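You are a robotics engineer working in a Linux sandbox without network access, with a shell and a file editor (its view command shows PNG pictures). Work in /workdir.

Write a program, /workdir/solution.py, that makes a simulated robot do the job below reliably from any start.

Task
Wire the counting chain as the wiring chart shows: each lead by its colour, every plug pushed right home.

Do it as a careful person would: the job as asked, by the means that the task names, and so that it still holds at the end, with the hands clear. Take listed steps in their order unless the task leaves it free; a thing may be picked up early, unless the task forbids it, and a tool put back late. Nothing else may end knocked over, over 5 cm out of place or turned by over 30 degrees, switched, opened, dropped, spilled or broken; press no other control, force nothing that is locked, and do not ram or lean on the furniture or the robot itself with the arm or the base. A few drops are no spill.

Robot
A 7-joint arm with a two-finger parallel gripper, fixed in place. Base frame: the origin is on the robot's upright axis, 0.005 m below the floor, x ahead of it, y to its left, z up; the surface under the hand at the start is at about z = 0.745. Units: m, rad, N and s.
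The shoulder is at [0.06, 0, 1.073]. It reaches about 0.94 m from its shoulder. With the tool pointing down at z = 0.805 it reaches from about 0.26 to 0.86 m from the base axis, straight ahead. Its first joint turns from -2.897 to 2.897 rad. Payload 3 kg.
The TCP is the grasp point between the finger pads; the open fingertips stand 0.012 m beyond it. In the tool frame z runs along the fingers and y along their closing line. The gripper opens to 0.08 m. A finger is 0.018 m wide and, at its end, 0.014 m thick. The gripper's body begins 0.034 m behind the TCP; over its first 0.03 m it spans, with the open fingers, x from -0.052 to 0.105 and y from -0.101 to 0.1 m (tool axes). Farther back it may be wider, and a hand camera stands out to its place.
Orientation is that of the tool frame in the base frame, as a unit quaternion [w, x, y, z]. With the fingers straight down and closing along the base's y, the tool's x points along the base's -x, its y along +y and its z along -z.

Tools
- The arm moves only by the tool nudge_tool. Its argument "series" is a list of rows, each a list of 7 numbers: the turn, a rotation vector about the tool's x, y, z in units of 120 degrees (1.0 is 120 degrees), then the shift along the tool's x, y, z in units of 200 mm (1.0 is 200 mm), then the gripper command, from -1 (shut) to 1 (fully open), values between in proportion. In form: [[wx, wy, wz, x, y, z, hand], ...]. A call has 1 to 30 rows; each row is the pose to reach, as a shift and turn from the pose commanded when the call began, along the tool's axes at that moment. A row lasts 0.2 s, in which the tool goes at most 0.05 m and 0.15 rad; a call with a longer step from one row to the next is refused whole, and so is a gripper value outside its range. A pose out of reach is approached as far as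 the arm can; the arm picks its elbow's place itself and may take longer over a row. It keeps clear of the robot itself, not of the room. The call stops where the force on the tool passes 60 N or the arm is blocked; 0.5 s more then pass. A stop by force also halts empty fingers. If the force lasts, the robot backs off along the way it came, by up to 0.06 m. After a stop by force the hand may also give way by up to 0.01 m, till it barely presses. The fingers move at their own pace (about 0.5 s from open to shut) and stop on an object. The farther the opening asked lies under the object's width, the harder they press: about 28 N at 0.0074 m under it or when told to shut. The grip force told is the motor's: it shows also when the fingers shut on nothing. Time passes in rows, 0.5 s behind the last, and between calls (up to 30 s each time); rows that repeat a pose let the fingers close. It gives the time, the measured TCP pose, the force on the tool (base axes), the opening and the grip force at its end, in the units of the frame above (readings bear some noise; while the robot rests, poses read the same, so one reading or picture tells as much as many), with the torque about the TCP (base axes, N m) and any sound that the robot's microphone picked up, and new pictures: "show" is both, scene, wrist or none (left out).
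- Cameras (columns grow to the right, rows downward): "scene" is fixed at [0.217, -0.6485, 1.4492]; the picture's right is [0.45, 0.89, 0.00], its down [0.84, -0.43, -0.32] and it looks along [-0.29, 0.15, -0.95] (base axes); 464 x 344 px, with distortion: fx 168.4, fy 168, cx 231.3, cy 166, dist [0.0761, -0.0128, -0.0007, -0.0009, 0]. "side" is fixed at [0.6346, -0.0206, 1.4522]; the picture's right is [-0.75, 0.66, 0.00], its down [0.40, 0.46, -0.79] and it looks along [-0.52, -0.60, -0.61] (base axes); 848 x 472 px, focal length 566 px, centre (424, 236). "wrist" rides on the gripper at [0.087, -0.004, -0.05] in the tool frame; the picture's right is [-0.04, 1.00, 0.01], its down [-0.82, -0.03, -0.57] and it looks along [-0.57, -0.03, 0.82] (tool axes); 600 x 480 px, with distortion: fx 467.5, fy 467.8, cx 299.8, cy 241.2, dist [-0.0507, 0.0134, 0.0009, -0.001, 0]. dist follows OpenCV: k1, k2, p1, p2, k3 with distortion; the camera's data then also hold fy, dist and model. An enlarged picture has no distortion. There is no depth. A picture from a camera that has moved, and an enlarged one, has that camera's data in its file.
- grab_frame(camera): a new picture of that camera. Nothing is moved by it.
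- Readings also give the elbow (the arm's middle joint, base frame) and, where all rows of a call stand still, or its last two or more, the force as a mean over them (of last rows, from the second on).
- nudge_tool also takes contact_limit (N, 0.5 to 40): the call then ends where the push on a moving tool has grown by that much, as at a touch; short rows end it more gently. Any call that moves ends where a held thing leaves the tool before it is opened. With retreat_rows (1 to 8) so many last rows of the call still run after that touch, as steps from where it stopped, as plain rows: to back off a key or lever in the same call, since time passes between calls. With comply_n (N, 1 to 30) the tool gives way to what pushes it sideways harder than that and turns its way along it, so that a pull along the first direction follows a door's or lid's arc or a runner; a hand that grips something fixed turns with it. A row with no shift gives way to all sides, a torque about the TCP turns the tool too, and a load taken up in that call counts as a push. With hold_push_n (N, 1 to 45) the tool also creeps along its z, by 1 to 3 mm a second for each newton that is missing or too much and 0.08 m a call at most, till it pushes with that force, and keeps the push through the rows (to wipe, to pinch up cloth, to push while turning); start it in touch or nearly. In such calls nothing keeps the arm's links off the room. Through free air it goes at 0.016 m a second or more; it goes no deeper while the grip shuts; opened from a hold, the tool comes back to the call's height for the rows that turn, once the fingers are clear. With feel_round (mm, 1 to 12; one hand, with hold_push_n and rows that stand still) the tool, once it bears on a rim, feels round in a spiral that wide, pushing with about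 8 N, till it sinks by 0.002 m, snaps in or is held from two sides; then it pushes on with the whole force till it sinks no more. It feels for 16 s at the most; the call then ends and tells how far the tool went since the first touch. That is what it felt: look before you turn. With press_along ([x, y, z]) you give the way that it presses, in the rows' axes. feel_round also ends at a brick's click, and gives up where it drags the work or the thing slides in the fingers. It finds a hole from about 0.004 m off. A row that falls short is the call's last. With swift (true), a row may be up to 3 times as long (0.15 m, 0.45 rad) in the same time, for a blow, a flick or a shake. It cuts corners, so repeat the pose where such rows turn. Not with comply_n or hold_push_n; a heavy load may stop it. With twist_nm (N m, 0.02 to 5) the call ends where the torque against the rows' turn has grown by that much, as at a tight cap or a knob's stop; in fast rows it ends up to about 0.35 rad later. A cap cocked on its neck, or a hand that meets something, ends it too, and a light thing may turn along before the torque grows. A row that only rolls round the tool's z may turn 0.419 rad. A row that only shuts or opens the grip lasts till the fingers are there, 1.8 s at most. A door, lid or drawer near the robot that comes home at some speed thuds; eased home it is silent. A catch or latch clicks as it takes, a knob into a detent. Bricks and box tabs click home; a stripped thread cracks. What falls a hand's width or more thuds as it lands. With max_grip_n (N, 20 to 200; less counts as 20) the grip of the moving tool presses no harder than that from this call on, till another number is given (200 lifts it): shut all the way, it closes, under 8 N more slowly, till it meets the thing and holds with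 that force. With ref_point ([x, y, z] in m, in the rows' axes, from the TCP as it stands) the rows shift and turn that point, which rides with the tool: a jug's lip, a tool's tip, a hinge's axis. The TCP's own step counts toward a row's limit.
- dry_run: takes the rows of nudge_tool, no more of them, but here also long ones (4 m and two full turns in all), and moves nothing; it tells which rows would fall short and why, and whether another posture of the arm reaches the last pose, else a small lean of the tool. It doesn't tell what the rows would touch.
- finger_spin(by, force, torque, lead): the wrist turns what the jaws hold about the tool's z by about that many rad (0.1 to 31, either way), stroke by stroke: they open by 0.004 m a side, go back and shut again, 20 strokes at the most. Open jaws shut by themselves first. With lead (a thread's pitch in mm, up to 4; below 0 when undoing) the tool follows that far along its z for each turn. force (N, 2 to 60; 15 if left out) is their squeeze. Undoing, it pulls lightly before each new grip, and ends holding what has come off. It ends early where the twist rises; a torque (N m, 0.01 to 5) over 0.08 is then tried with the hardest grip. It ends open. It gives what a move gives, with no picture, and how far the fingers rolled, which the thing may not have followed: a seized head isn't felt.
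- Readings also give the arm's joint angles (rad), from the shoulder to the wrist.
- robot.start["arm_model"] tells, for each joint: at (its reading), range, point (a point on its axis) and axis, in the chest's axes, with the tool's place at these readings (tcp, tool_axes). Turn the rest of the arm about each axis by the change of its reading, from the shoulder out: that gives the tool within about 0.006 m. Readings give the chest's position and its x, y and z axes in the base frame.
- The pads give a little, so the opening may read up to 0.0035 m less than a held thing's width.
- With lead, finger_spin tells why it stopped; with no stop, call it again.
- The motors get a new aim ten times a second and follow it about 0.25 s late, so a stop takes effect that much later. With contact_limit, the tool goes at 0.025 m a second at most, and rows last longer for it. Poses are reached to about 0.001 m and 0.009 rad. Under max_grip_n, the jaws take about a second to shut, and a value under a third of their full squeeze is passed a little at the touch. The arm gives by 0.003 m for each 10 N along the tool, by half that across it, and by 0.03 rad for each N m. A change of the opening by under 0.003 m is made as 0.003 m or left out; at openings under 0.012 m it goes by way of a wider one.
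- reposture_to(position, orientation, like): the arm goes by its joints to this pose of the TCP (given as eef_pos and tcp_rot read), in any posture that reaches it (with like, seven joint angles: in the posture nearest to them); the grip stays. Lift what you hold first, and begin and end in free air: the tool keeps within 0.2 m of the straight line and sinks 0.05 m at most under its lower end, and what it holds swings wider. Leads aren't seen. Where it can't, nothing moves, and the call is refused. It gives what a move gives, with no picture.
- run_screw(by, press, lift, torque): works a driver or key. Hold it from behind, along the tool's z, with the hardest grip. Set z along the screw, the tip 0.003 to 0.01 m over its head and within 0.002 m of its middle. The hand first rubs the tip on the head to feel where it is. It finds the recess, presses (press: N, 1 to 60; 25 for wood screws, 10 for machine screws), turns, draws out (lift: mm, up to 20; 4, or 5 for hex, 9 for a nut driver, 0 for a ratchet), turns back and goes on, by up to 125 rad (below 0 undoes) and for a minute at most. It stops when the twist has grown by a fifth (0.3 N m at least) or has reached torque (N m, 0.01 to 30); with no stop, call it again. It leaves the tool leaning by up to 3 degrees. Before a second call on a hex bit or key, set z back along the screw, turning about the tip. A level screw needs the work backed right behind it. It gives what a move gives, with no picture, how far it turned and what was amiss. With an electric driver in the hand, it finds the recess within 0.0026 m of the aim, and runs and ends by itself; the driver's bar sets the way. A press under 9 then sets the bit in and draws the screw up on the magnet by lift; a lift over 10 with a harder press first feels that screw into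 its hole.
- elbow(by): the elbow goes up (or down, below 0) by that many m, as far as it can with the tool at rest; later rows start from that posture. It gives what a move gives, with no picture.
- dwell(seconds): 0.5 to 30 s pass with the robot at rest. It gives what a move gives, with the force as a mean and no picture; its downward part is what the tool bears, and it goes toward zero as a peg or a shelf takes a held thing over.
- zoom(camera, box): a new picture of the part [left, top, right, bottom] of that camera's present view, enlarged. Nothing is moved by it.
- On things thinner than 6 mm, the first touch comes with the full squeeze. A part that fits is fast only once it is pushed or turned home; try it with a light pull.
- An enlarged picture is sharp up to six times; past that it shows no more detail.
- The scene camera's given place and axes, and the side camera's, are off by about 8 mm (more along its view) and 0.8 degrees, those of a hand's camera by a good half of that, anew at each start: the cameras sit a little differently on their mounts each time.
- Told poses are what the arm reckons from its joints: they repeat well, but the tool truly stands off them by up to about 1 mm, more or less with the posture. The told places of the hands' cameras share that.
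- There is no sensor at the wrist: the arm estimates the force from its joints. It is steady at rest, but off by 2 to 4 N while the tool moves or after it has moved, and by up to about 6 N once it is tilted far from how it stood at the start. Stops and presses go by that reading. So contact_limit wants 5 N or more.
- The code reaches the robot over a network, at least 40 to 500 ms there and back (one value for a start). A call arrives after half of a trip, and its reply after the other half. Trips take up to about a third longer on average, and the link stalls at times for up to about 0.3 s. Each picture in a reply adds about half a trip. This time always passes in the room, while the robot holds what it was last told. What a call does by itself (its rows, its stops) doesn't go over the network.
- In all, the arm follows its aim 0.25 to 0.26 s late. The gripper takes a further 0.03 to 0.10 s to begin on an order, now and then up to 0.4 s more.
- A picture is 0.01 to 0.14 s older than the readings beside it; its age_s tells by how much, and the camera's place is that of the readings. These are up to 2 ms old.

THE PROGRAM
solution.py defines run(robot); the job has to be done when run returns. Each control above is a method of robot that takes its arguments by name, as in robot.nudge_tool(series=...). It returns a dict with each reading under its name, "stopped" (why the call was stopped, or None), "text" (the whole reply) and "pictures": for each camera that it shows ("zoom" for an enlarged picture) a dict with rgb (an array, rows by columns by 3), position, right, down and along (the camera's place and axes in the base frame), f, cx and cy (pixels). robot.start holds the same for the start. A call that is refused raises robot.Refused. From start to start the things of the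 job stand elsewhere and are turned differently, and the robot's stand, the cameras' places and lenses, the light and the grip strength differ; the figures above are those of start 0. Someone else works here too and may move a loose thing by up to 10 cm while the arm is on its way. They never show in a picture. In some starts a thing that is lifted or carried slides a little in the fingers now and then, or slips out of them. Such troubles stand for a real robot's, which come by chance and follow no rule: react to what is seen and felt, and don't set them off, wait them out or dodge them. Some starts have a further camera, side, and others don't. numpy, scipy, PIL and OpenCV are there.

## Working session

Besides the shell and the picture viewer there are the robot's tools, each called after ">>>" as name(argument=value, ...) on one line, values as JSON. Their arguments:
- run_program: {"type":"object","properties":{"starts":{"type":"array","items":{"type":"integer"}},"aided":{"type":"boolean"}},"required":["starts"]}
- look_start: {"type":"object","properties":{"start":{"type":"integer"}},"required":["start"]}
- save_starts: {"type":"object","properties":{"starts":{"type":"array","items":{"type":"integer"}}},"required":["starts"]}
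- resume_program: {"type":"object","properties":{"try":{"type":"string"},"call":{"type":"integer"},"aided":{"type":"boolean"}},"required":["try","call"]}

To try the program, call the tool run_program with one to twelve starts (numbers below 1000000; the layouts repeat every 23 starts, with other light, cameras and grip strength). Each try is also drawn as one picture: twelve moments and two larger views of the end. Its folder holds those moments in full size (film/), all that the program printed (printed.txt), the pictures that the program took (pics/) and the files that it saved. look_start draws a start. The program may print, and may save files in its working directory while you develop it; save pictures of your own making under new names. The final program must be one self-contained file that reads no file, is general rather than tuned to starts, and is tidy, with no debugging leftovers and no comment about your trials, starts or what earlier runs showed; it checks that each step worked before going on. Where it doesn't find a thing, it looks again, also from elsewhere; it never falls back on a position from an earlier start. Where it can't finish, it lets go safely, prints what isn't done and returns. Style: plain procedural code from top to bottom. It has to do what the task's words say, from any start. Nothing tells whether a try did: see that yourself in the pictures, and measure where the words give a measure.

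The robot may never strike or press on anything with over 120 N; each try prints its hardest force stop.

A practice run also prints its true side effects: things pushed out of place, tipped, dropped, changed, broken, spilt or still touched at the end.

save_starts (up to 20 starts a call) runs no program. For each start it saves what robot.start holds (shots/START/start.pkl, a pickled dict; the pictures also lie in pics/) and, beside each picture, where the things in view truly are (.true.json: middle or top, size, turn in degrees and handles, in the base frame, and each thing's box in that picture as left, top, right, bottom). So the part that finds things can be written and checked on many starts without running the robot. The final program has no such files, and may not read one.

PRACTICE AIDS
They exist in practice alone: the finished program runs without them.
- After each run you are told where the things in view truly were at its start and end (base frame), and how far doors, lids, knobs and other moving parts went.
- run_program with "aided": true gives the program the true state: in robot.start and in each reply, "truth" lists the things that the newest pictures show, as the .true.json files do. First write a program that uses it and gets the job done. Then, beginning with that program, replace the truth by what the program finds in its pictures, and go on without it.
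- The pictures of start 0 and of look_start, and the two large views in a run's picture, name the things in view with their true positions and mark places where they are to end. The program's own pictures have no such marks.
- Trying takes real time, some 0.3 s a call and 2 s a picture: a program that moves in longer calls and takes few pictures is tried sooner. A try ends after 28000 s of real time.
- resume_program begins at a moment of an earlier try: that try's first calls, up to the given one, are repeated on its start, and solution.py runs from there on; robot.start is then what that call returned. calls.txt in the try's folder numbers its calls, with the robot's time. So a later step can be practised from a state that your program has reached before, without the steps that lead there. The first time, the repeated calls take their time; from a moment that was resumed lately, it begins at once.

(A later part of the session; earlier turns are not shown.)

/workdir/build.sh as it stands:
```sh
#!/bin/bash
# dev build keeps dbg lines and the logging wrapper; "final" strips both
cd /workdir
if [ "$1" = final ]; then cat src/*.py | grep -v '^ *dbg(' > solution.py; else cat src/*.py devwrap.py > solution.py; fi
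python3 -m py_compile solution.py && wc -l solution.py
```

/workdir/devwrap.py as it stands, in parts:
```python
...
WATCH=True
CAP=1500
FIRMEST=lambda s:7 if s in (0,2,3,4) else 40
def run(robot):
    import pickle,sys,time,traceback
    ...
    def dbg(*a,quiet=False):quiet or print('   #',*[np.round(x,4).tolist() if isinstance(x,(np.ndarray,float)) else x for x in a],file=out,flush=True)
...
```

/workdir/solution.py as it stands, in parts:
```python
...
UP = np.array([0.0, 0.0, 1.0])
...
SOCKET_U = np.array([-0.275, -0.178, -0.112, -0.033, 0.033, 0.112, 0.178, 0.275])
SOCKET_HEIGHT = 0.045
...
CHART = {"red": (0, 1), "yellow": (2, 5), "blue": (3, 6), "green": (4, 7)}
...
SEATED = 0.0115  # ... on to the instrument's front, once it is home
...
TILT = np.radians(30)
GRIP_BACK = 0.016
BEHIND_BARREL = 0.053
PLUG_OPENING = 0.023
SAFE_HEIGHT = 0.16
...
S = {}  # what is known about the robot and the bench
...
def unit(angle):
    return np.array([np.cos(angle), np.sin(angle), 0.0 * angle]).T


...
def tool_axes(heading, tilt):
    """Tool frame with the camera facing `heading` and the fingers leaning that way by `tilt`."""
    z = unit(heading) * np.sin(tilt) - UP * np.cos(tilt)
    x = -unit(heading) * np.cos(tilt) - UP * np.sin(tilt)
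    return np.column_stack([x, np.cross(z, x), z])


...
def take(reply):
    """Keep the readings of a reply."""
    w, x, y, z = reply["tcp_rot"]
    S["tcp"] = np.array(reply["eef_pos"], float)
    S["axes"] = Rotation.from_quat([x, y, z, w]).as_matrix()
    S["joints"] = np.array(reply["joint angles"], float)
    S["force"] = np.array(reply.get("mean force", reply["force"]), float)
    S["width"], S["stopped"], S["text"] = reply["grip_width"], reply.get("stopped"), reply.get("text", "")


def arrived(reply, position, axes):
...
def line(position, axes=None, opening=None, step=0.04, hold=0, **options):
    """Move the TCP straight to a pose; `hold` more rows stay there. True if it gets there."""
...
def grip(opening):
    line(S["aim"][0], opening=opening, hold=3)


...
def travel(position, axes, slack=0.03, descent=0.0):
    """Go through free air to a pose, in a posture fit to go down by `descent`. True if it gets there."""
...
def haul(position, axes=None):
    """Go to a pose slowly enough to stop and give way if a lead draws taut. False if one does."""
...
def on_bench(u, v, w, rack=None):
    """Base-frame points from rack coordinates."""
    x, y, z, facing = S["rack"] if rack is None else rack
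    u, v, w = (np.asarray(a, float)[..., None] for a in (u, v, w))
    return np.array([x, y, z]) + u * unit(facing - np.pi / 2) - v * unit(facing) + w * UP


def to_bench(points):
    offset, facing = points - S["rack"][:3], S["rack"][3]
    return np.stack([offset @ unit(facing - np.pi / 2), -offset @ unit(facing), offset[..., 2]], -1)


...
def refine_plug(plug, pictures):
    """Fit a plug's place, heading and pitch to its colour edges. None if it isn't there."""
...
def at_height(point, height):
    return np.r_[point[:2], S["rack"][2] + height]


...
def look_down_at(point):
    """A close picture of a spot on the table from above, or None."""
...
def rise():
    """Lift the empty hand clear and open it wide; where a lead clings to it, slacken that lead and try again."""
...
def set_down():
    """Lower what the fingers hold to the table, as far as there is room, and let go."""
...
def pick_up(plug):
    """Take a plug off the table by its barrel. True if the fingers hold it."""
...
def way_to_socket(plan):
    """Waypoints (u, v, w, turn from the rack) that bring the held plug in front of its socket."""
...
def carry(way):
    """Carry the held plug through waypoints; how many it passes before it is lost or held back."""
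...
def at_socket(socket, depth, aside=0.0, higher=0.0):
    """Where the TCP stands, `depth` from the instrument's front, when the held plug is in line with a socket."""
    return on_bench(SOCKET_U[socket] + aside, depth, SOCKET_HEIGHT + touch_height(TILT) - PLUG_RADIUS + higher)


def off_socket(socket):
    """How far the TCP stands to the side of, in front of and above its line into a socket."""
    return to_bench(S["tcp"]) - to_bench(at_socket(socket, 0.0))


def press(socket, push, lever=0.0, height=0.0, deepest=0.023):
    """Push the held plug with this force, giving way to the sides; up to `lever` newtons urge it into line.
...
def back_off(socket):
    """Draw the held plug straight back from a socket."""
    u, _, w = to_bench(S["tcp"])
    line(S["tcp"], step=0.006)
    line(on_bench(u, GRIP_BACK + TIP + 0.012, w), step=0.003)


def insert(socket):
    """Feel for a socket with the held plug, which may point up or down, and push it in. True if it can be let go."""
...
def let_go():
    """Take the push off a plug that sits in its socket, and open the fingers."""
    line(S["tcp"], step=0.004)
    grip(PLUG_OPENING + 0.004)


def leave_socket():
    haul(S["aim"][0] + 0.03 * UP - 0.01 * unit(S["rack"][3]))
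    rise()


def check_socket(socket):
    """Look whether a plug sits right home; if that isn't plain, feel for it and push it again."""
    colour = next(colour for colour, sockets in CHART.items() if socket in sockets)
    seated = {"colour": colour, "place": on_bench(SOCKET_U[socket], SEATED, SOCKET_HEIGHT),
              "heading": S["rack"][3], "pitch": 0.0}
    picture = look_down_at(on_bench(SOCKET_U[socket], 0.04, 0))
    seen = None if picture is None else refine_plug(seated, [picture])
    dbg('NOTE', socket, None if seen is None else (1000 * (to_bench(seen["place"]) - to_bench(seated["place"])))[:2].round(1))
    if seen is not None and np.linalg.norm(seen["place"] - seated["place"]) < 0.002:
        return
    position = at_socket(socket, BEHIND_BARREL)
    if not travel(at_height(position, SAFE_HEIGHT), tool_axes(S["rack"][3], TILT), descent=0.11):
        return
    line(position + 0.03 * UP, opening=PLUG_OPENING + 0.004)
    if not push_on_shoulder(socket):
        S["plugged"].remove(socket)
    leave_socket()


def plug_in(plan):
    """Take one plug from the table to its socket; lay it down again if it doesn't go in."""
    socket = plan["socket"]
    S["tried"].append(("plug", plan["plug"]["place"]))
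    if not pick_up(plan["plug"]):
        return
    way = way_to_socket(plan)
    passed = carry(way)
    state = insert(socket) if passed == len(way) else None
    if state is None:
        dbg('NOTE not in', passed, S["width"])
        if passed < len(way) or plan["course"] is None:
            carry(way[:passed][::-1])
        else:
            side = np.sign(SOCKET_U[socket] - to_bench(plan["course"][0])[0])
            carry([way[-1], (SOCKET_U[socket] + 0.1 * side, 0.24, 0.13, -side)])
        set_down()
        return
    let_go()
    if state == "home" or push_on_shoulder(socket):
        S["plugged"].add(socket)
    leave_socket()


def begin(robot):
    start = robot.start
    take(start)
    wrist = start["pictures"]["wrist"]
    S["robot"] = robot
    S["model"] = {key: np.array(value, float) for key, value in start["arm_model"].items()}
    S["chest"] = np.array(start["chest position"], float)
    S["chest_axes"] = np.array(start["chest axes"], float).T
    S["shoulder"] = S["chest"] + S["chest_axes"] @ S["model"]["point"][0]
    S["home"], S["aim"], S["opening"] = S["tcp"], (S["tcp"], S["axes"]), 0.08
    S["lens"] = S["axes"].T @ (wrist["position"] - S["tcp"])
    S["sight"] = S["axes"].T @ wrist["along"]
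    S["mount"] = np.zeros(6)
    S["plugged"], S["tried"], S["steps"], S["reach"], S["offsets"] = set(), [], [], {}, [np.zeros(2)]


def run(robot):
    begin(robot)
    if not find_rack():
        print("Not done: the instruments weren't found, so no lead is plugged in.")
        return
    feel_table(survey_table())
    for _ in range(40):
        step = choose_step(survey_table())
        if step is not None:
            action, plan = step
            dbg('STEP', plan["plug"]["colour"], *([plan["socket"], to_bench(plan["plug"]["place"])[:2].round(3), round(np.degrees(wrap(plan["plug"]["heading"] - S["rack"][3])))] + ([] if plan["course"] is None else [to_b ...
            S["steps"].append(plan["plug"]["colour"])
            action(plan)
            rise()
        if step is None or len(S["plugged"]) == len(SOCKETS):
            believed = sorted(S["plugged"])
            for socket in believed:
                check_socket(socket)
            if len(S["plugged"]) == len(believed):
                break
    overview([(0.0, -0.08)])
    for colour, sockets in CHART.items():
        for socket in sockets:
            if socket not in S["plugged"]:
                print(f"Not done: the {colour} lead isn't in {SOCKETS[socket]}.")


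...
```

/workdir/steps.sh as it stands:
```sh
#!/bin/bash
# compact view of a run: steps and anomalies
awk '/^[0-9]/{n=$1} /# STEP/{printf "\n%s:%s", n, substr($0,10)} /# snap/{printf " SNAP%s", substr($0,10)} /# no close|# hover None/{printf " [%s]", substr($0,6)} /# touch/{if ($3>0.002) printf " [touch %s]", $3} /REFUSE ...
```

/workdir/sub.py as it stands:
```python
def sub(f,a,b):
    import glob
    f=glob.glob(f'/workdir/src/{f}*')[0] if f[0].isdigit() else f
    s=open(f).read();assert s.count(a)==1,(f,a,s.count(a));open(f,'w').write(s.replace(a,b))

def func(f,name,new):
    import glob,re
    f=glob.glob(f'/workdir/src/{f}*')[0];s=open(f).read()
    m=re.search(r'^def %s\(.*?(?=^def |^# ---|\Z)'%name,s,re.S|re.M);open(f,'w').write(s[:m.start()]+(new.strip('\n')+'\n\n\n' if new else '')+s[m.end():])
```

```bash
cd /workdir && grep -n "def take" src/*.py && python3 - <<'E'
from sub import *
sub('20','''reply.get("stopped"), reply.get("text", "")
''','''reply.get("stopped"), reply.get("text", "")
    S["snapped"] = S.get("snapped") or "snap" in S["text"]
''')
func('70','leave_socket','''
def lay_aside(socket, side):
    """Lay the held plug down on the table, some way off a socket that didn't take it."""
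    carry([(SOCKET_U[socket], 0.11, 0.13, 0.0), (SOCKET_U[socket] + 0.1 * side, 0.22, 0.13, -side)])
    set_down()


def lead_of(socket):
    return next(colour for colour, sockets in CHART.items() if socket in sockets)


def push_home(socket):
    """With the open fingers about a plug in this socket, shut them behind its barrel, where they can't slide, and push.

    A plug that still doesn't go home is pulled out and laid aside."""
    haul(at_socket(socket, BEHIND_BARREL))
    S["unloaded"], S["snapped"] = S["force"], False
    grip(0.0)
    there = S["width"] > 0.0008
    home = there and (any(press(socket, 48, 8, height, 0.038) for height in (0.0, 0.002, -0.001))
                      or 0.038 < off_socket(socket)[1] < SHOULDER_HOME)
    dbg('NOTE shoulder', S["width"], home)
    let_go()
    if home:
        return
    S["plugged"].remove(socket)
    if there:
        haul(at_socket(socket, GRIP_BACK + SEATED + 0.003))
        grip(0.0)
        back_off(socket)
        lay_aside(socket, np.sign(SOCKET_U[socket] - SOCKET_U[list(CHART[lead_of(socket)])].mean()))


def leave_socket():
    haul(S["aim"][0] + 0.03 * UP - 0.01 * unit(S["rack"][3]))
    rise()
''')
func('70','check_socket','''
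def check_socket(socket):
    """Look whether a plug sits right home; if that isn't plain, feel for it and push it again."""
    seated = {"colour": lead_of(socket), "place": on_bench(SOCKET_U[socket], SEATED, SOCKET_HEIGHT),
              "heading": S["rack"][3], "pitch": 0.0}
    picture = look_down_at(on_bench(SOCKET_U[socket], 0.04, 0))
    seen = None if picture is None else refine_plug(seated, [picture])
    dbg('NOTE', socket, None if seen is None else (1000 * (to_bench(seen["place"]) - to_bench(seated["place"])))[:2].round(1))
    if seen is not None and np.linalg.norm(seen["place"] - seated["place"]) < 0.0028:
        return
    position = at_socket(socket, BEHIND_BARREL)
    if travel(at_height(position, SAFE_HEIGHT), tool_axes(S["rack"][3], TILT), descent=0.11):
        line(position + 0.03 * UP, opening=PLUG_OPENING + 0.004)
        push_home(socket)
        leave_socket()
''')
func('70','plug_in','''
def plug_in(plan):
    """Take one plug from the table to its socket; lay it down again if it doesn't go in."""
    socket = plan["socket"]
    S["tried"].append(("plug", plan["plug"]["place"]))
    if not pick_up(plan["plug"]):
        return
    way = way_to_socket(plan)
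    passed = carry(way)
    if passed == len(way) and insert(socket):
        let_go()
        S["plugged"].add(socket)
        if not S["snapped"]:
            push_home(socket)
        leave_socket()
        return
    dbg('NOTE not in', passed, S["width"])
    if passed == len(way):
        back_off(socket)
    if passed == len(way) and plan["course"] is not None:
        lay_aside(socket, np.sign(SOCKET_U[socket] - to_bench(plan["course"][0])[0]))
    else:
        carry(way[:passed][::-1])
        set_down()
''')
sub('00','BEHIND_BARREL = 0.053\n','''BEHIND_BARREL = 0.053  # this far from an instrument, the fingers shut on the cable of a plug in it
SHOULDER_HOME = 0.0452  # ... and they can push on to less than this only if the plug is home
''')
sub('85','S["plugged"], S["tried"], S["steps"], S["reach"], S["offsets"] = set(), [], [], {}, [np.zeros(2)]','S["plugged"], S["tried"], S["steps"], S["reach"] = set(), [], [], {}')
sub('90','range(40)','range(32)')
sub('devwrap.py','FIRMEST=lambda s:7 if s in (0,2,3,4) else 40\n','')
sub('devwrap.py','CAP=1500','CAP=2000')
E
cat > names.py <<'E'
import ast,builtins,sys,collections
t=ast.parse(open('/workdir/solution.py').read())
top=set(dir(builtins))|{'dbg','TRUTH'};own=set()
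for n in t.body:
    if isinstance(n,(ast.FunctionDef,ast.ClassDef)):own.add(n.name)
    elif isinstance(n,(ast.Import,ast.ImportFrom)):own|={a.asname or a.name for a in n.names}
    else:own|={x.id for x in ast.walk(n) if isinstance(x,ast.Name) and isinstance(x.ctx,ast.Store)}
top|=own;bad=0
for n in t.body:
    if isinstance(n,ast.FunctionDef):
        st={x.id for x in ast.walk(n) if isinstance(x,ast.Name) and isinstance(x.ctx,ast.Store)}|{x.arg for x in ast.walk(n) if isinstance(x,ast.arg)}
        loc=st|{x.name for x in ast.walk(n) if isinstance(x,(ast.FunctionDef,ast.ClassDef,ast.alias,ast.ExceptHandler))}
        ld={x.id for x in ast.walk(n) if isinstance(x,ast.Name) and isinstance(x.ctx,ast.Load)}
        if ld-loc-top:print('UNDEFINED',n.name,ld-loc-top);bad=1
        if st-ld-{'_','self'}:print('unused local',n.name,st-ld-{'_'})
        if st&own:print('shadows',n.name,st&own)
used={x.id for x in ast.walk(t) if isinstance(x,ast.Name) and isinstance(x.ctx,ast.Load)}
print('unused',own-used-{'run'});sys.exit(bad)
E
echo 'python3 names.py' >> build.sh; ./build.sh; for s in 101 110 111 112; do ./steps.sh runs/016_start$s; done
```

```text
src/20_move.py:1:def take(reply):
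1396 solution.py
unused local back_off {'socket'}
unused local run {'Refused', 'start', 'self'}
unused set()

30: yellow draw 1.6 s -19 [0.267, 0.111] [0.287, 0.245] head 54 35 tilt 0.0 open 23 final -91 [w 13.0]
49: yellow 5 [0.3, 0.25] -106 [-0.194, 0.256] 83 [REFUSED] [REFUSED] [19 0.0 [-0.9, 33.4, -0.2]] [26 0.0 [-1.2, 31.4, -0.2]] [22 16 [-0.9, 31.3, -0.1]] [35 0.0 [-1.2, 27.0, -0.0]] [35 6 [-1.1, 27.0, 0.1]] [35 6 [-1.0, 27.0, -0.1]] [44 0.0 [-1.2, 26.9, -0.2]]
real time 262 cpu 8

31: red draw 3.6 s 35 [0.083, 0.072] [0.153, 0.188] head -18 -63 tilt 0.0 open 59 final -80 [w 2.2]
52: red 1 [0.224, 0.194] -94 [-0.398, 0.364] 111 [REFUSED] [REFUSED] [REFUSED] [REFUSED] [REFUSED] [REFUSED] [19 0.0 [-0.5, 31.3, 2.5]] [26 0.0 [-0.6, 30.3, 2.6]] [22 16 [-0.4, 26.3, -0.6]] [35 0.0 [-0.5, 26.2, -0.6]] [35 6 [-0.5, 26.2, -0.5]] [35 6 [-0.4, 26.2, -0.8]] [44 0.0 [-0.5, 25.1, -1.9]]
real time 310 cpu 8

31: red draw 1.0 s -19 [-0.309, 0.103] [-0.342, 0.17] head 131 -51 tilt 0.0 open 29 final 80 [w 12.4]
51: red 1 [-0.354, 0.171] 83 [-0.398, 0.364] 111 [19 0.0 [0.2, 32.9, -1.0]] [26 0.0 [-0.0, 32.1, -0.8]] [22 16 [0.0, 32.0, -0.4]] [35 0.0 [-0.0, 28.1, 0.7]] [35 6 [0.2, 27.8, 1.9]] [35 6 [0.2, 27.8, 1.9]] [44 0.0 [0.2, 27.8, 1.9]]
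real time 254 cpu 8

30: green draw 1.9 s 15 [0.146, 0.084] [0.188, 0.146] head 27 72 tilt 0.0 open 21 final -80 [w 2.7]
51: green 4 [0.235, 0.14] -80 [0.389, 0.135] -60 [19 0.0 [-0.1, 26.5, -0.1]] [26 0.0 [-0.2, 26.3, -0.1]] [22 16 [-0.2, 26.3, -0.1]] [35 0.0 [-0.3, 26.0, -0.1]] [35 6 [-0.3, 25.9, -0.1]] [35 6 [-0.4, 24.4, -0.4]] [44 0.0 [-0.2, 20.1, -0.3]]
real time 257 cpu 9
```

```bash
cd /workdir && sed -i 's/back_off(socket)/back_off()/' src/70_act.py && ./build.sh && sed -n '/^def press/,$p' src/70_act.py | head -70
```

```text
1396 solution.py
unused local run {'start', 'Refused', 'self'}
unused set()
def press(socket, push, lever=0.0, height=0.0, deepest=0.023):
    """Push the held plug with this force, giving way to the sides; up to `lever` newtons urge it into line.

    True once it has snapped home."""
    facing = S["rack"][3]
    frame, steps = np.array([unit(facing), unit(facing - np.pi / 2), UP]), np.array([0.003, 0.002, 0.002])
    for count in range(10):
        aside, depth, higher = off_socket(socket)
        wanted = np.r_[push, np.clip([-aside / 0.0003, (height - higher) / 0.0001], -lever, lever)]
        applied = frame @ (S["unloaded"] - S["force"])
        settled = np.abs(wanted - applied).max() < 3.5 or (S["snapped"] and applied[0] > 15)
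        if (count and settled) or S["stopped"] or depth < deepest or np.hypot(aside, higher) > 0.011:
            break
        line(S["aim"][0] + np.clip(GIVE * (wanted - applied), -steps, steps) @ frame, step=0.006, hold=2)
    dbg('snap' if S["snapped"] else 'NOTE', push, lever, (1000 * off_socket(socket)).round(1))
    return S["snapped"]


def work_in(socket):
    """Lever a plug that sticks in its socket level, rock it and push harder. True if it is in deep enough to stay."""
    if press(socket, 26) or press(socket, 22, 16):
        return True
    _, depth, higher = off_socket(socket)
    return (any(press(socket, *effort) for effort in ((35,), (35, 6, 0.01), (35, 6, -0.01), (44,)))
            or (0.026 < depth < 0.034 and abs(higher) < 0.003))


def back_off():
    """Draw the held plug straight back from a socket."""
    u, _, w = to_bench(S["tcp"])
    line(S["tcp"], step=0.006)
    line(on_bench(u, GRIP_BACK + TIP + 0.012, w), step=0.003)


def insert(socket):
    """Feel for a socket with the held plug, which may point up or down, and push it in. True if it can be let go."""
    rim, depths = GRIP_BACK + TIP, {}
    untried = [(0, 0.0005), (0, -0.0035), (0, 0.0045), (0, -0.0075), (0.004, 0), (-0.004, 0)]
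    while untried:
        offset = untried.pop(0)
        if not haul(at_socket(socket, rim + 0.005, *offset)) or not holding_plug():
            break
        S["unloaded"], S["snapped"] = S["force"], False
        if press(socket, 19):
            return True
        depths[offset] = off_socket(socket)[1]
        if depths[offset] < rim - 0.003:
            return work_in(socket)
        back_off()
        rim, deepest = max(rim, depths[offset]), min(depths, key=depths.get)
        if depths[deepest] < rim - 0.003:
            untried.insert(0, deepest)
    return False


def let_go():
    """Take the push off a plug that sits in its socket, and open the fingers."""
    line(S["tcp"], step=0.004)
    grip(PLUG_OPENING + 0.004)


def lay_aside(socket, side):
    """Lay the held plug down on the table, some way off a socket that didn't take it."""
    carry([(SOCKET_U[socket], 0.11, 0.13, 0.0), (SOCKET_U[socket] + 0.1 * side, 0.22, 0.13, -side)])
    set_down()


def lead_of(socket):
    return next(colour for colour, sockets in CHART.items() if socket in sockets)
```

>>> run_program(starts=[124,125,126,127,128,129,130,131,132,133,134,135])

```text
start 124: the program ran to its end; ended at 862 s after 428 calls; force stops 0; side effects: none; picture: runs/017_start124/film.png
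truly, at the start (base frame, m): red lead middle [0.582, 0.109, 0.745]; red plug middle [0.607, 0.323, 0.749], turned -40.0 degrees; red plug middle [0.606, -0.115, 0.749], turned -161.0 degrees; yellow lead middle [0.704, 0.149, 0.745]; yellow plug middle [0.631, 0.34, 0.749], turned -116.0 degrees; yellow plug middle [0.644, -0.054, 0.749], turned -35.0 degrees; blue lead middle [0.555, 0.259, 0.746]; blue plug middle [0.605, 0.474, 0.749], turned 176.0 degrees; blue plug middle [0.518, 0.043, 0.749], turned 133.0 degrees; green lead middle [0.567, 0.349, 0.745]; green plug middle [0.599, 0.571, 0.749], turned -143.0 degrees; green plug middle [0.556, 0.126, 0.749], turned -18.0 degrees
truly, at the end (base frame, m): red lead middle [0.618, 0.44, 0.763]; red plug middle [0.734, 0.498, 0.787], turned -25.0 degrees; red plug middle [0.737, 0.401, 0.787], turned 105.0 degrees; yellow lead middle [0.638, 0.222, 0.761]; yellow plug middle [0.74, 0.335, 0.787], turned -94.0 degrees; yellow plug middle [0.747, 0.112, 0.787], turned 101.0 degrees; blue lead middle [0.637, 0.147, 0.761]; blue plug middle [0.749, 0.046, 0.787], turned -60.0 degrees; blue plug middle [0.742, 0.256, 0.787], turned 128.0 degrees; green lead middle [0.644, 0.064, 0.763]; green plug middle [0.752, -0.051, 0.787], turned -49.0 degrees; green plug middle [0.744, 0.19, 0.787], turned 111.0 degrees

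start 125: the program ran to its end; ended at 949 s after 575 calls; force stops 0; side effects: none; picture: runs/017_start125/film.png
truly, at the start (base frame, m): red lead middle [0.552, 0.108, 0.736]; red plug middle [0.615, 0.32, 0.74], turned -27.0 degrees; red plug middle [0.564, -0.112, 0.74], turned -178.0 degrees; yellow lead middle [0.69, 0.158, 0.736]; yellow plug middle [0.69, 0.379, 0.74], turned 19.0 degrees; yellow plug middle [0.636, -0.059, 0.74], turned 130.0 degrees; blue lead middle [0.415, 0.221, 0.736]; blue plug middle [0.358, 0.435, 0.74], turned -9.0 degrees; blue plug middle [0.442, -0.001, 0.74], turned -148.0 degrees; green lead middle [0.483, 0.228, 0.736]; green plug middle [0.492, 0.449, 0.74], turned -175.0 degrees; green plug middle [0.52, 0.017, 0.74], turned 13.0 degrees
truly, at the end (base frame, m): red lead middle [0.594, 0.409, 0.753]; red plug middle [0.711, 0.465, 0.778], turned -17.0 degrees; red plug middle [0.713, 0.368, 0.778], turned 125.0 degrees; yellow lead middle [0.61, 0.185, 0.75]; yellow plug middle [0.717, 0.078, 0.778], turned 9.0 degrees; yellow plug middle [0.714, 0.302, 0.778], turned -117.0 degrees; blue lead middle [0.608, 0.108, 0.753]; blue plug middle [0.716, 0.223, 0.778], turned 11.0 degrees; blue plug middle [0.72, 0.012, 0.778], turned -81.0 degrees; green lead middle [0.616, 0.03, 0.754]; green plug middle [0.722, -0.085, 0.778], turned 86.0 degrees; green plug middle [0.717, 0.157, 0.778], turned 159.0 degrees

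start 126: the program ran to its end; ended at 886 s after 443 calls; force stops 0; side effects: none; picture: runs/017_start126/film.png
truly, at the start (base frame, m): red lead middle [0.726, -0.052, 0.751]; red plug middle [0.769, 0.161, 0.756], turned 135.0 degrees; red plug middle [0.777, -0.237, 0.756], turned -64.0 degrees; yellow lead middle [0.755, 0.033, 0.754]; yellow plug middle [0.786, 0.226, 0.756], turned -117.0 degrees; yellow plug middle [0.654, -0.163, 0.756], turned 163.0 degrees; blue lead middle [0.569, -0.028, 0.751]; blue plug middle [0.649, 0.169, 0.756], turned -150.0 degrees; blue plug middle [0.58, -0.24, 0.756], turned -14.0 degrees; green lead middle [0.727, 0.209, 0.754]; green plug middle [0.708, 0.424, 0.756], turned -152.0 degrees; green plug middle [0.791, 0.007, 0.756], turned 9.0 degrees
truly, at the end (base frame, m): red lead middle [0.702, 0.307, 0.769]; red plug middle [0.818, 0.253, 0.794], turned 43.0 degrees; red plug middle [0.821, 0.35, 0.794], turned 6.0 degrees; yellow lead middle [0.704, 0.085, 0.769]; yellow plug middle [0.807, -0.036, 0.794], turned 83.0 degrees; yellow plug middle [0.816, 0.187, 0.794], turned -96.0 degrees; blue lead middle [0.701, -0.005, 0.768]; blue plug middle [0.805, -0.102, 0.793], turned 40.0 degrees; blue plug middle [0.813, 0.108, 0.794], turned -156.0 degrees; green lead middle [0.706, -0.082, 0.766]; green plug middle [0.81, 0.042, 0.794], turned 88.0 degrees; green plug middle [0.801, -0.199, 0.793], turned 91.0 degrees

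start 127: the program ran to its end; ended at 930 s after 443 calls; force stops 0; side effects: none; picture: runs/017_start127/film.png
truly, at the start (base frame, m): red lead middle [0.654, 0.1, 0.734]; red plug middle [0.623, 0.291, 0.738], turned -134.0 degrees; red plug middle [0.626, -0.099, 0.738], turned -150.0 degrees; yellow lead middle [0.706, 0.254, 0.734]; yellow plug middle [0.632, 0.456, 0.738], turned -123.0 degrees; yellow plug middle [0.763, 0.041, 0.738], turned -34.0 degrees; blue lead middle [0.532, 0.044, 0.735]; blue plug middle [0.539, 0.254, 0.738], turned -174.0 degrees; blue plug middle [0.535, -0.155, 0.738], turned -132.0 degrees; green lead middle [0.539, 0.112, 0.735]; green plug middle [0.57, 0.308, 0.738], turned -144.0 degrees; green plug middle [0.536, -0.093, 0.738], turned -176.0 degrees
truly, at the end (base frame, m): red lead middle [0.669, 0.337, 0.751]; red plug middle [0.789, 0.39, 0.776], turned -5.0 degrees; red plug middle [0.786, 0.293, 0.776], turned -140.0 degrees; yellow lead middle [0.673, 0.111, 0.751]; yellow plug middle [0.776, 0.003, 0.776], turned 59.0 degrees; yellow plug middle [0.784, 0.227, 0.776], turned 96.0 degrees; blue lead middle [0.668, 0.048, 0.749]; blue plug middle [0.781, 0.148, 0.776], turned -54.0 degrees; blue plug middle [0.774, -0.063, 0.776], turned -166.0 degrees; green lead middle [0.67, -0.034, 0.752]; green plug middle [0.771, -0.16, 0.776], turned 54.0 degrees; green plug middle [0.779, 0.082, 0.776], turned 156.0 degrees

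start 128: the program ran to its end; ended at 918 s after 440 calls; force stops 0; side effects: none; picture: runs/017_start128/film.png
truly, at the start (base frame, m): red lead middle [0.646, 0.304, 0.738]; red plug middle [0.571, 0.508, 0.741], turned 42.0 degrees; red plug middle [0.732, 0.109, 0.741], turned 8.0 degrees; yellow lead middle [0.656, 0.239, 0.737]; yellow plug middle [0.665, 0.464, 0.741], turned -10.0 degrees; yellow plug middle [0.647, 0.014, 0.741], turned -31.0 degrees; blue lead middle [0.423, 0.246, 0.737]; blue plug middle [0.49, 0.436, 0.741], turned -41.0 degrees; blue plug middle [0.497, 0.052, 0.741], turned 11.0 degrees; green lead middle [0.551, 0.282, 0.737]; green plug middle [0.635, 0.487, 0.741], turned -128.0 degrees; green plug middle [0.517, 0.061, 0.741], turned 48.0 degrees
truly, at the end (base frame, m): red lead middle [0.625, 0.424, 0.754]; red plug middle [0.735, 0.407, 0.779], turned 13.0 degrees; red plug middle [0.735, 0.504, 0.779], turned 112.0 degrees; yellow lead middle [0.631, 0.23, 0.751]; yellow plug middle [0.736, 0.117, 0.779], turned 163.0 degrees; yellow plug middle [0.735, 0.341, 0.779], turned -89.0 degrees; blue lead middle [0.628, 0.149, 0.754]; blue plug middle [0.736, 0.262, 0.779], turned 14.0 degrees; blue plug middle [0.737, 0.051, 0.779], turned -151.0 degrees; green lead middle [0.633, 0.072, 0.754]; green plug middle [0.738, -0.046, 0.779], turned -70.0 degrees; green plug middle [0.736, 0.196, 0.779], turned 151.0 degrees

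start 129: the program ran to its end; ended at 836 s after 433 calls; force stops 0; side effects: none; picture: runs/017_start129/film.png
truly, at the start (base frame, m): red lead middle [0.654, 0.152, 0.742]; red plug middle [0.7, 0.37, 0.745], turned 171.0 degrees; red plug middle [0.57, -0.056, 0.745], turned -7.0 degrees; yellow lead middle [0.596, 0.228, 0.74]; yellow plug middle [0.593, 0.43, 0.745], turned -45.0 degrees; yellow plug middle [0.714, 0.048, 0.745], turned -132.0 degrees; blue lead middle [0.37, 0.122, 0.741]; blue plug middle [0.423, 0.327, 0.745], turned -33.0 degrees; blue plug middle [0.451, -0.063, 0.745], turned -112.0 degrees; green lead middle [0.509, 0.216, 0.74]; green plug middle [0.475, 0.438, 0.745], turned 173.0 degrees; green plug middle [0.541, -0.007, 0.745], turned 23.0 degrees
truly, at the end (base frame, m): red lead middle [0.602, 0.44, 0.763]; red plug middle [0.72, 0.509, 0.783], turned -156.0 degrees; red plug middle [0.722, 0.412, 0.783], turned 9.0 degrees; yellow lead middle [0.621, 0.224, 0.757]; yellow plug middle [0.724, 0.346, 0.782], turned 5.0 degrees; yellow plug middle [0.73, 0.122, 0.783], turned -88.0 degrees; blue lead middle [0.618, 0.165, 0.76]; blue plug middle [0.726, 0.267, 0.783], turned 75.0 degrees; blue plug middle [0.732, 0.056, 0.783], turned -150.0 degrees; green lead middle [0.628, 0.071, 0.758]; green plug middle [0.728, 0.201, 0.783], turned -88.0 degrees; green plug middle [0.734, -0.041, 0.782], turned -169.0 degrees

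start 130: the program ran to its end; ended at 1159 s after 583 calls; force stops 0; side effects: none; picture: runs/017_start130/film.png
truly, at the start (base frame, m): red lead middle [0.547, 0.136, 0.736]; red plug middle [0.534, 0.339, 0.738], turned -48.0 degrees; red plug middle [0.593, -0.068, 0.738], turned -27.0 degrees; yellow lead middle [0.659, 0.185, 0.734]; yellow plug middle [0.647, 0.39, 0.738], turned -36.0 degrees; yellow plug middle [0.739, -0.021, 0.738], turned -168.0 degrees; blue lead middle [0.498, 0.286, 0.734]; blue plug middle [0.439, 0.502, 0.738], turned -157.0 degrees; blue plug middle [0.557, 0.069, 0.738], turned -74.0 degrees; green lead middle [0.517, 0.108, 0.735]; green plug middle [0.551, 0.297, 0.738], turned -64.0 degrees; green plug middle [0.508, -0.113, 0.738], turned 179.0 degrees; sample vial middle [0.56, -0.597, 0.975], turned -76.0 degrees
truly, at the end (base frame, m): red lead middle [0.617, 0.382, 0.751]; red plug middle [0.724, 0.374, 0.776], turned -25.0 degrees; red plug middle [0.72, 0.471, 0.776], turned -143.0 degrees; yellow lead middle [0.626, 0.18, 0.75]; yellow plug middle [0.727, 0.308, 0.775], turned -86.0 degrees; yellow plug middle [0.736, 0.084, 0.776], turned 167.0 degrees; blue lead middle [0.625, 0.114, 0.751]; blue plug middle [0.73, 0.229, 0.776], turned -1.0 degrees; blue plug middle [0.739, 0.018, 0.775], turned -179.0 degrees; green lead middle [0.634, 0.034, 0.751]; green plug middle [0.743, -0.079, 0.776], turned 66.0 degrees; green plug middle [0.733, 0.163, 0.776], turned 152.0 degrees

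start 131: the program ran to its end; ended at 930 s after 390 calls; force stops 0; side effects: none; picture: runs/017_start131/film.png
truly, at the start (base frame, m): red lead middle [0.078, -0.578, 0.746]; red plug middle [0.282, -0.539, 0.75], turned 159.0 degrees; red plug middle [-0.142, -0.545, 0.75], turned 81.0 degrees; yellow lead middle [0.246, -0.678, 0.746]; yellow plug middle [0.455, -0.643, 0.75], turned -87.0 degrees; yellow plug middle [0.03, -0.68, 0.75], turned -93.0 degrees; blue lead middle [0.061, -0.477, 0.746]; blue plug middle [0.282, -0.503, 0.75], turned -139.0 degrees; blue plug middle [-0.144, -0.397, 0.75], turned -127.0 degrees; green lead middle [0.076, -0.627, 0.747]; green plug middle [0.287, -0.643, 0.75], turned -121.0 degrees; green plug middle [-0.134, -0.613, 0.75], turned 113.0 degrees
truly, at the end (base frame, m): red lead middle [0.374, -0.611, 0.763]; red plug middle [0.43, -0.73, 0.788], turned 174.0 degrees; red plug middle [0.333, -0.728, 0.788], turned 72.0 degrees; yellow lead middle [0.142, -0.619, 0.763]; yellow plug middle [0.043, -0.72, 0.788], turned -93.0 degrees; yellow plug middle [0.267, -0.726, 0.788], turned 0.0 degrees; blue lead middle [0.08, -0.611, 0.764]; blue plug middle [0.188, -0.724, 0.788], turned -95.0 degrees; blue plug middle [-0.023, -0.718, 0.788], turned 3.0 degrees; green lead middle [0.001, -0.615, 0.763]; green plug middle [-0.12, -0.715, 0.788], turned -135.0 degrees; green plug middle [0.122, -0.722, 0.788], turned 67.0 degrees

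start 132: the program ran to its end; ended at 835 s after 429 calls; force stops 0; side effects: none; picture: runs/017_start132/film.png
truly, at the start (base frame, m): red lead middle [0.067, -0.58, 0.748]; red plug middle [0.275, -0.542, 0.751], turned -81.0 degrees; red plug middle [-0.105, -0.706, 0.751], turned -61.0 degrees; yellow lead middle [0.153, -0.575, 0.748]; yellow plug middle [0.37, -0.58, 0.751], turned -172.0 degrees; yellow plug middle [-0.044, -0.627, 0.751], turned 124.0 degrees; blue lead middle [0.079, -0.522, 0.749]; blue plug middle [0.246, -0.486, 0.752], turned -109.0 degrees; blue plug middle [-0.115, -0.543, 0.751], turned 129.0 degrees; green lead middle [0.338, -0.573, 0.748]; green plug middle [0.543, -0.489, 0.751], turned 138.0 degrees; green plug middle [0.135, -0.664, 0.751], turned 132.0 degrees
truly, at the end (base frame, m): red lead middle [0.418, -0.569, 0.764]; red plug middle [0.494, -0.677, 0.788], turned -94.0 degrees; red plug middle [0.397, -0.688, 0.789], turned 107.0 degrees; yellow lead middle [0.202, -0.6, 0.764]; yellow plug middle [0.109, -0.717, 0.789], turned -134.0 degrees; yellow plug middle [0.331, -0.693, 0.789], turned 129.0 degrees; blue lead middle [0.138, -0.604, 0.765]; blue plug middle [0.043, -0.724, 0.789], turned 121.0 degrees; blue plug middle [0.253, -0.702, 0.789], turned 85.0 degrees; green lead middle [0.06, -0.619, 0.761]; green plug middle [0.187, -0.709, 0.789], turned -80.0 degrees; green plug middle [-0.054, -0.734, 0.788], turned 89.0 degrees

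start 133: the program ran to its end; ended at 924 s after 460 calls; force stops 0; side effects: none; picture: runs/017_start133/film.png
truly, at the start (base frame, m): red lead middle [0.242, -0.652, 0.752]; red plug middle [0.454, -0.659, 0.756], turned 133.0 degrees; red plug middle [0.022, -0.633, 0.756], turned 127.0 degrees; yellow lead middle [0.14, -0.555, 0.752]; yellow plug middle [0.344, -0.615, 0.756], turned -141.0 degrees; yellow plug middle [-0.073, -0.582, 0.756], turned -91.0 degrees; blue lead middle [0.084, -0.443, 0.752]; blue plug middle [0.309, -0.461, 0.756], turned 86.0 degrees; blue plug middle [-0.134, -0.41, 0.756], turned -131.0 degrees; green lead middle [0.122, -0.491, 0.752]; green plug middle [0.334, -0.51, 0.756], turned 110.0 degrees; green plug middle [-0.087, -0.489, 0.756], turned 117.0 degrees
truly, at the end (base frame, m): red lead middle [0.394, -0.577, 0.769]; red plug middle [0.449, -0.695, 0.794], turned -43.0 degrees; red plug middle [0.352, -0.693, 0.794], turned -68.0 degrees; yellow lead middle [0.162, -0.588, 0.768]; yellow plug middle [0.286, -0.693, 0.794], turned -95.0 degrees; yellow plug middle [0.062, -0.689, 0.794], turned 7.0 degrees; blue lead middle [0.095, -0.582, 0.769]; blue plug middle [0.207, -0.691, 0.794], turned -74.0 degrees; blue plug middle [-0.004, -0.688, 0.793], turned 80.0 degrees; green lead middle [0.017, -0.585, 0.768]; green plug middle [-0.101, -0.687, 0.794], turned -60.0 degrees; green plug middle [0.141, -0.69, 0.793], turned 78.0 degrees

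start 134: the program ran to its end; ended at 828 s after 412 calls; force stops 0; side effects: none; picture: runs/017_start134/film.png
truly, at the start (base frame, m): red lead middle [0.289, -0.666, 0.753]; red plug middle [0.51, -0.644, 0.757], turned 98.0 degrees; red plug middle [0.067, -0.668, 0.757], turned -106.0 degrees; yellow lead middle [0.121, -0.612, 0.753]; yellow plug middle [0.341, -0.574, 0.757], turned 96.0 degrees; yellow plug middle [-0.095, -0.591, 0.757], turned -126.0 degrees; blue lead middle [0.199, -0.414, 0.753]; blue plug middle [0.417, -0.464, 0.757], turned 68.0 degrees; blue plug middle [-0.019, -0.36, 0.757], turned -42.0 degrees; green lead middle [0.129, -0.53, 0.753]; green plug middle [0.332, -0.515, 0.757], turned 145.0 degrees; green plug middle [-0.053, -0.417, 0.757], turned -139.0 degrees
truly, at the end (base frame, m): red lead middle [0.403, -0.616, 0.77]; red plug middle [0.357, -0.73, 0.795], turned -38.0 degrees; red plug middle [0.454, -0.737, 0.795], turned -19.0 degrees; yellow lead middle [0.18, -0.612, 0.768]; yellow plug middle [0.291, -0.726, 0.795], turned -58.0 degrees; yellow plug middle [0.068, -0.71, 0.795], turned 161.0 degrees; blue lead middle [0.107, -0.603, 0.771]; blue plug middle [0.212, -0.72, 0.794], turned -74.0 degrees; blue plug middle [0.002, -0.706, 0.795], turned -23.0 degrees; green lead middle [0.034, -0.602, 0.769]; green plug middle [-0.095, -0.699, 0.795], turned -32.0 degrees; green plug middle [0.146, -0.715, 0.794], turned 86.0 degrees

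start 135: the program ran to its end; ended at 898 s after 448 calls; force stops 0; side effects: none; picture: runs/017_start135/film.png
truly, at the start (base frame, m): red lead middle [0.616, 0.131, 0.737]; red plug middle [0.587, 0.354, 0.741], turned 9.0 degrees; red plug middle [0.63, -0.094, 0.741], turned -159.0 degrees; yellow lead middle [0.707, 0.2, 0.737]; yellow plug middle [0.628, 0.411, 0.741], turned 20.0 degrees; yellow plug middle [0.787, -0.01, 0.741], turned -30.0 degrees; blue lead middle [0.484, 0.093, 0.737]; blue plug middle [0.535, 0.304, 0.741], turned -151.0 degrees; blue plug middle [0.542, -0.102, 0.741], turned -140.0 degrees; green lead middle [0.744, 0.231, 0.738]; green plug middle [0.689, 0.432, 0.741], turned -120.0 degrees; green plug middle [0.679, 0.025, 0.741], turned -53.0 degrees; sample vial middle [0.654, -0.549, 0.978], turned -133.0 degrees
truly, at the end (base frame, m): red lead middle [0.627, 0.417, 0.753]; red plug middle [0.748, 0.395, 0.779], turned -58.0 degrees; red plug middle [0.736, 0.491, 0.778], turned -175.0 degrees; yellow lead middle [0.663, 0.201, 0.753]; yellow plug middle [0.755, 0.329, 0.779], turned -30.0 degrees; yellow plug middle [0.781, 0.107, 0.779], turned -85.0 degrees; blue lead middle [0.666, 0.133, 0.755]; blue plug middle [0.787, 0.041, 0.779], turned -63.0 degrees; blue plug middle [0.764, 0.251, 0.778], turned 178.0 degrees; green lead middle [0.681, 0.057, 0.753]; green plug middle [0.799, -0.055, 0.778], turned 9.0 degrees; green plug middle [0.772, 0.185, 0.779], turned 168.0 degrees
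```

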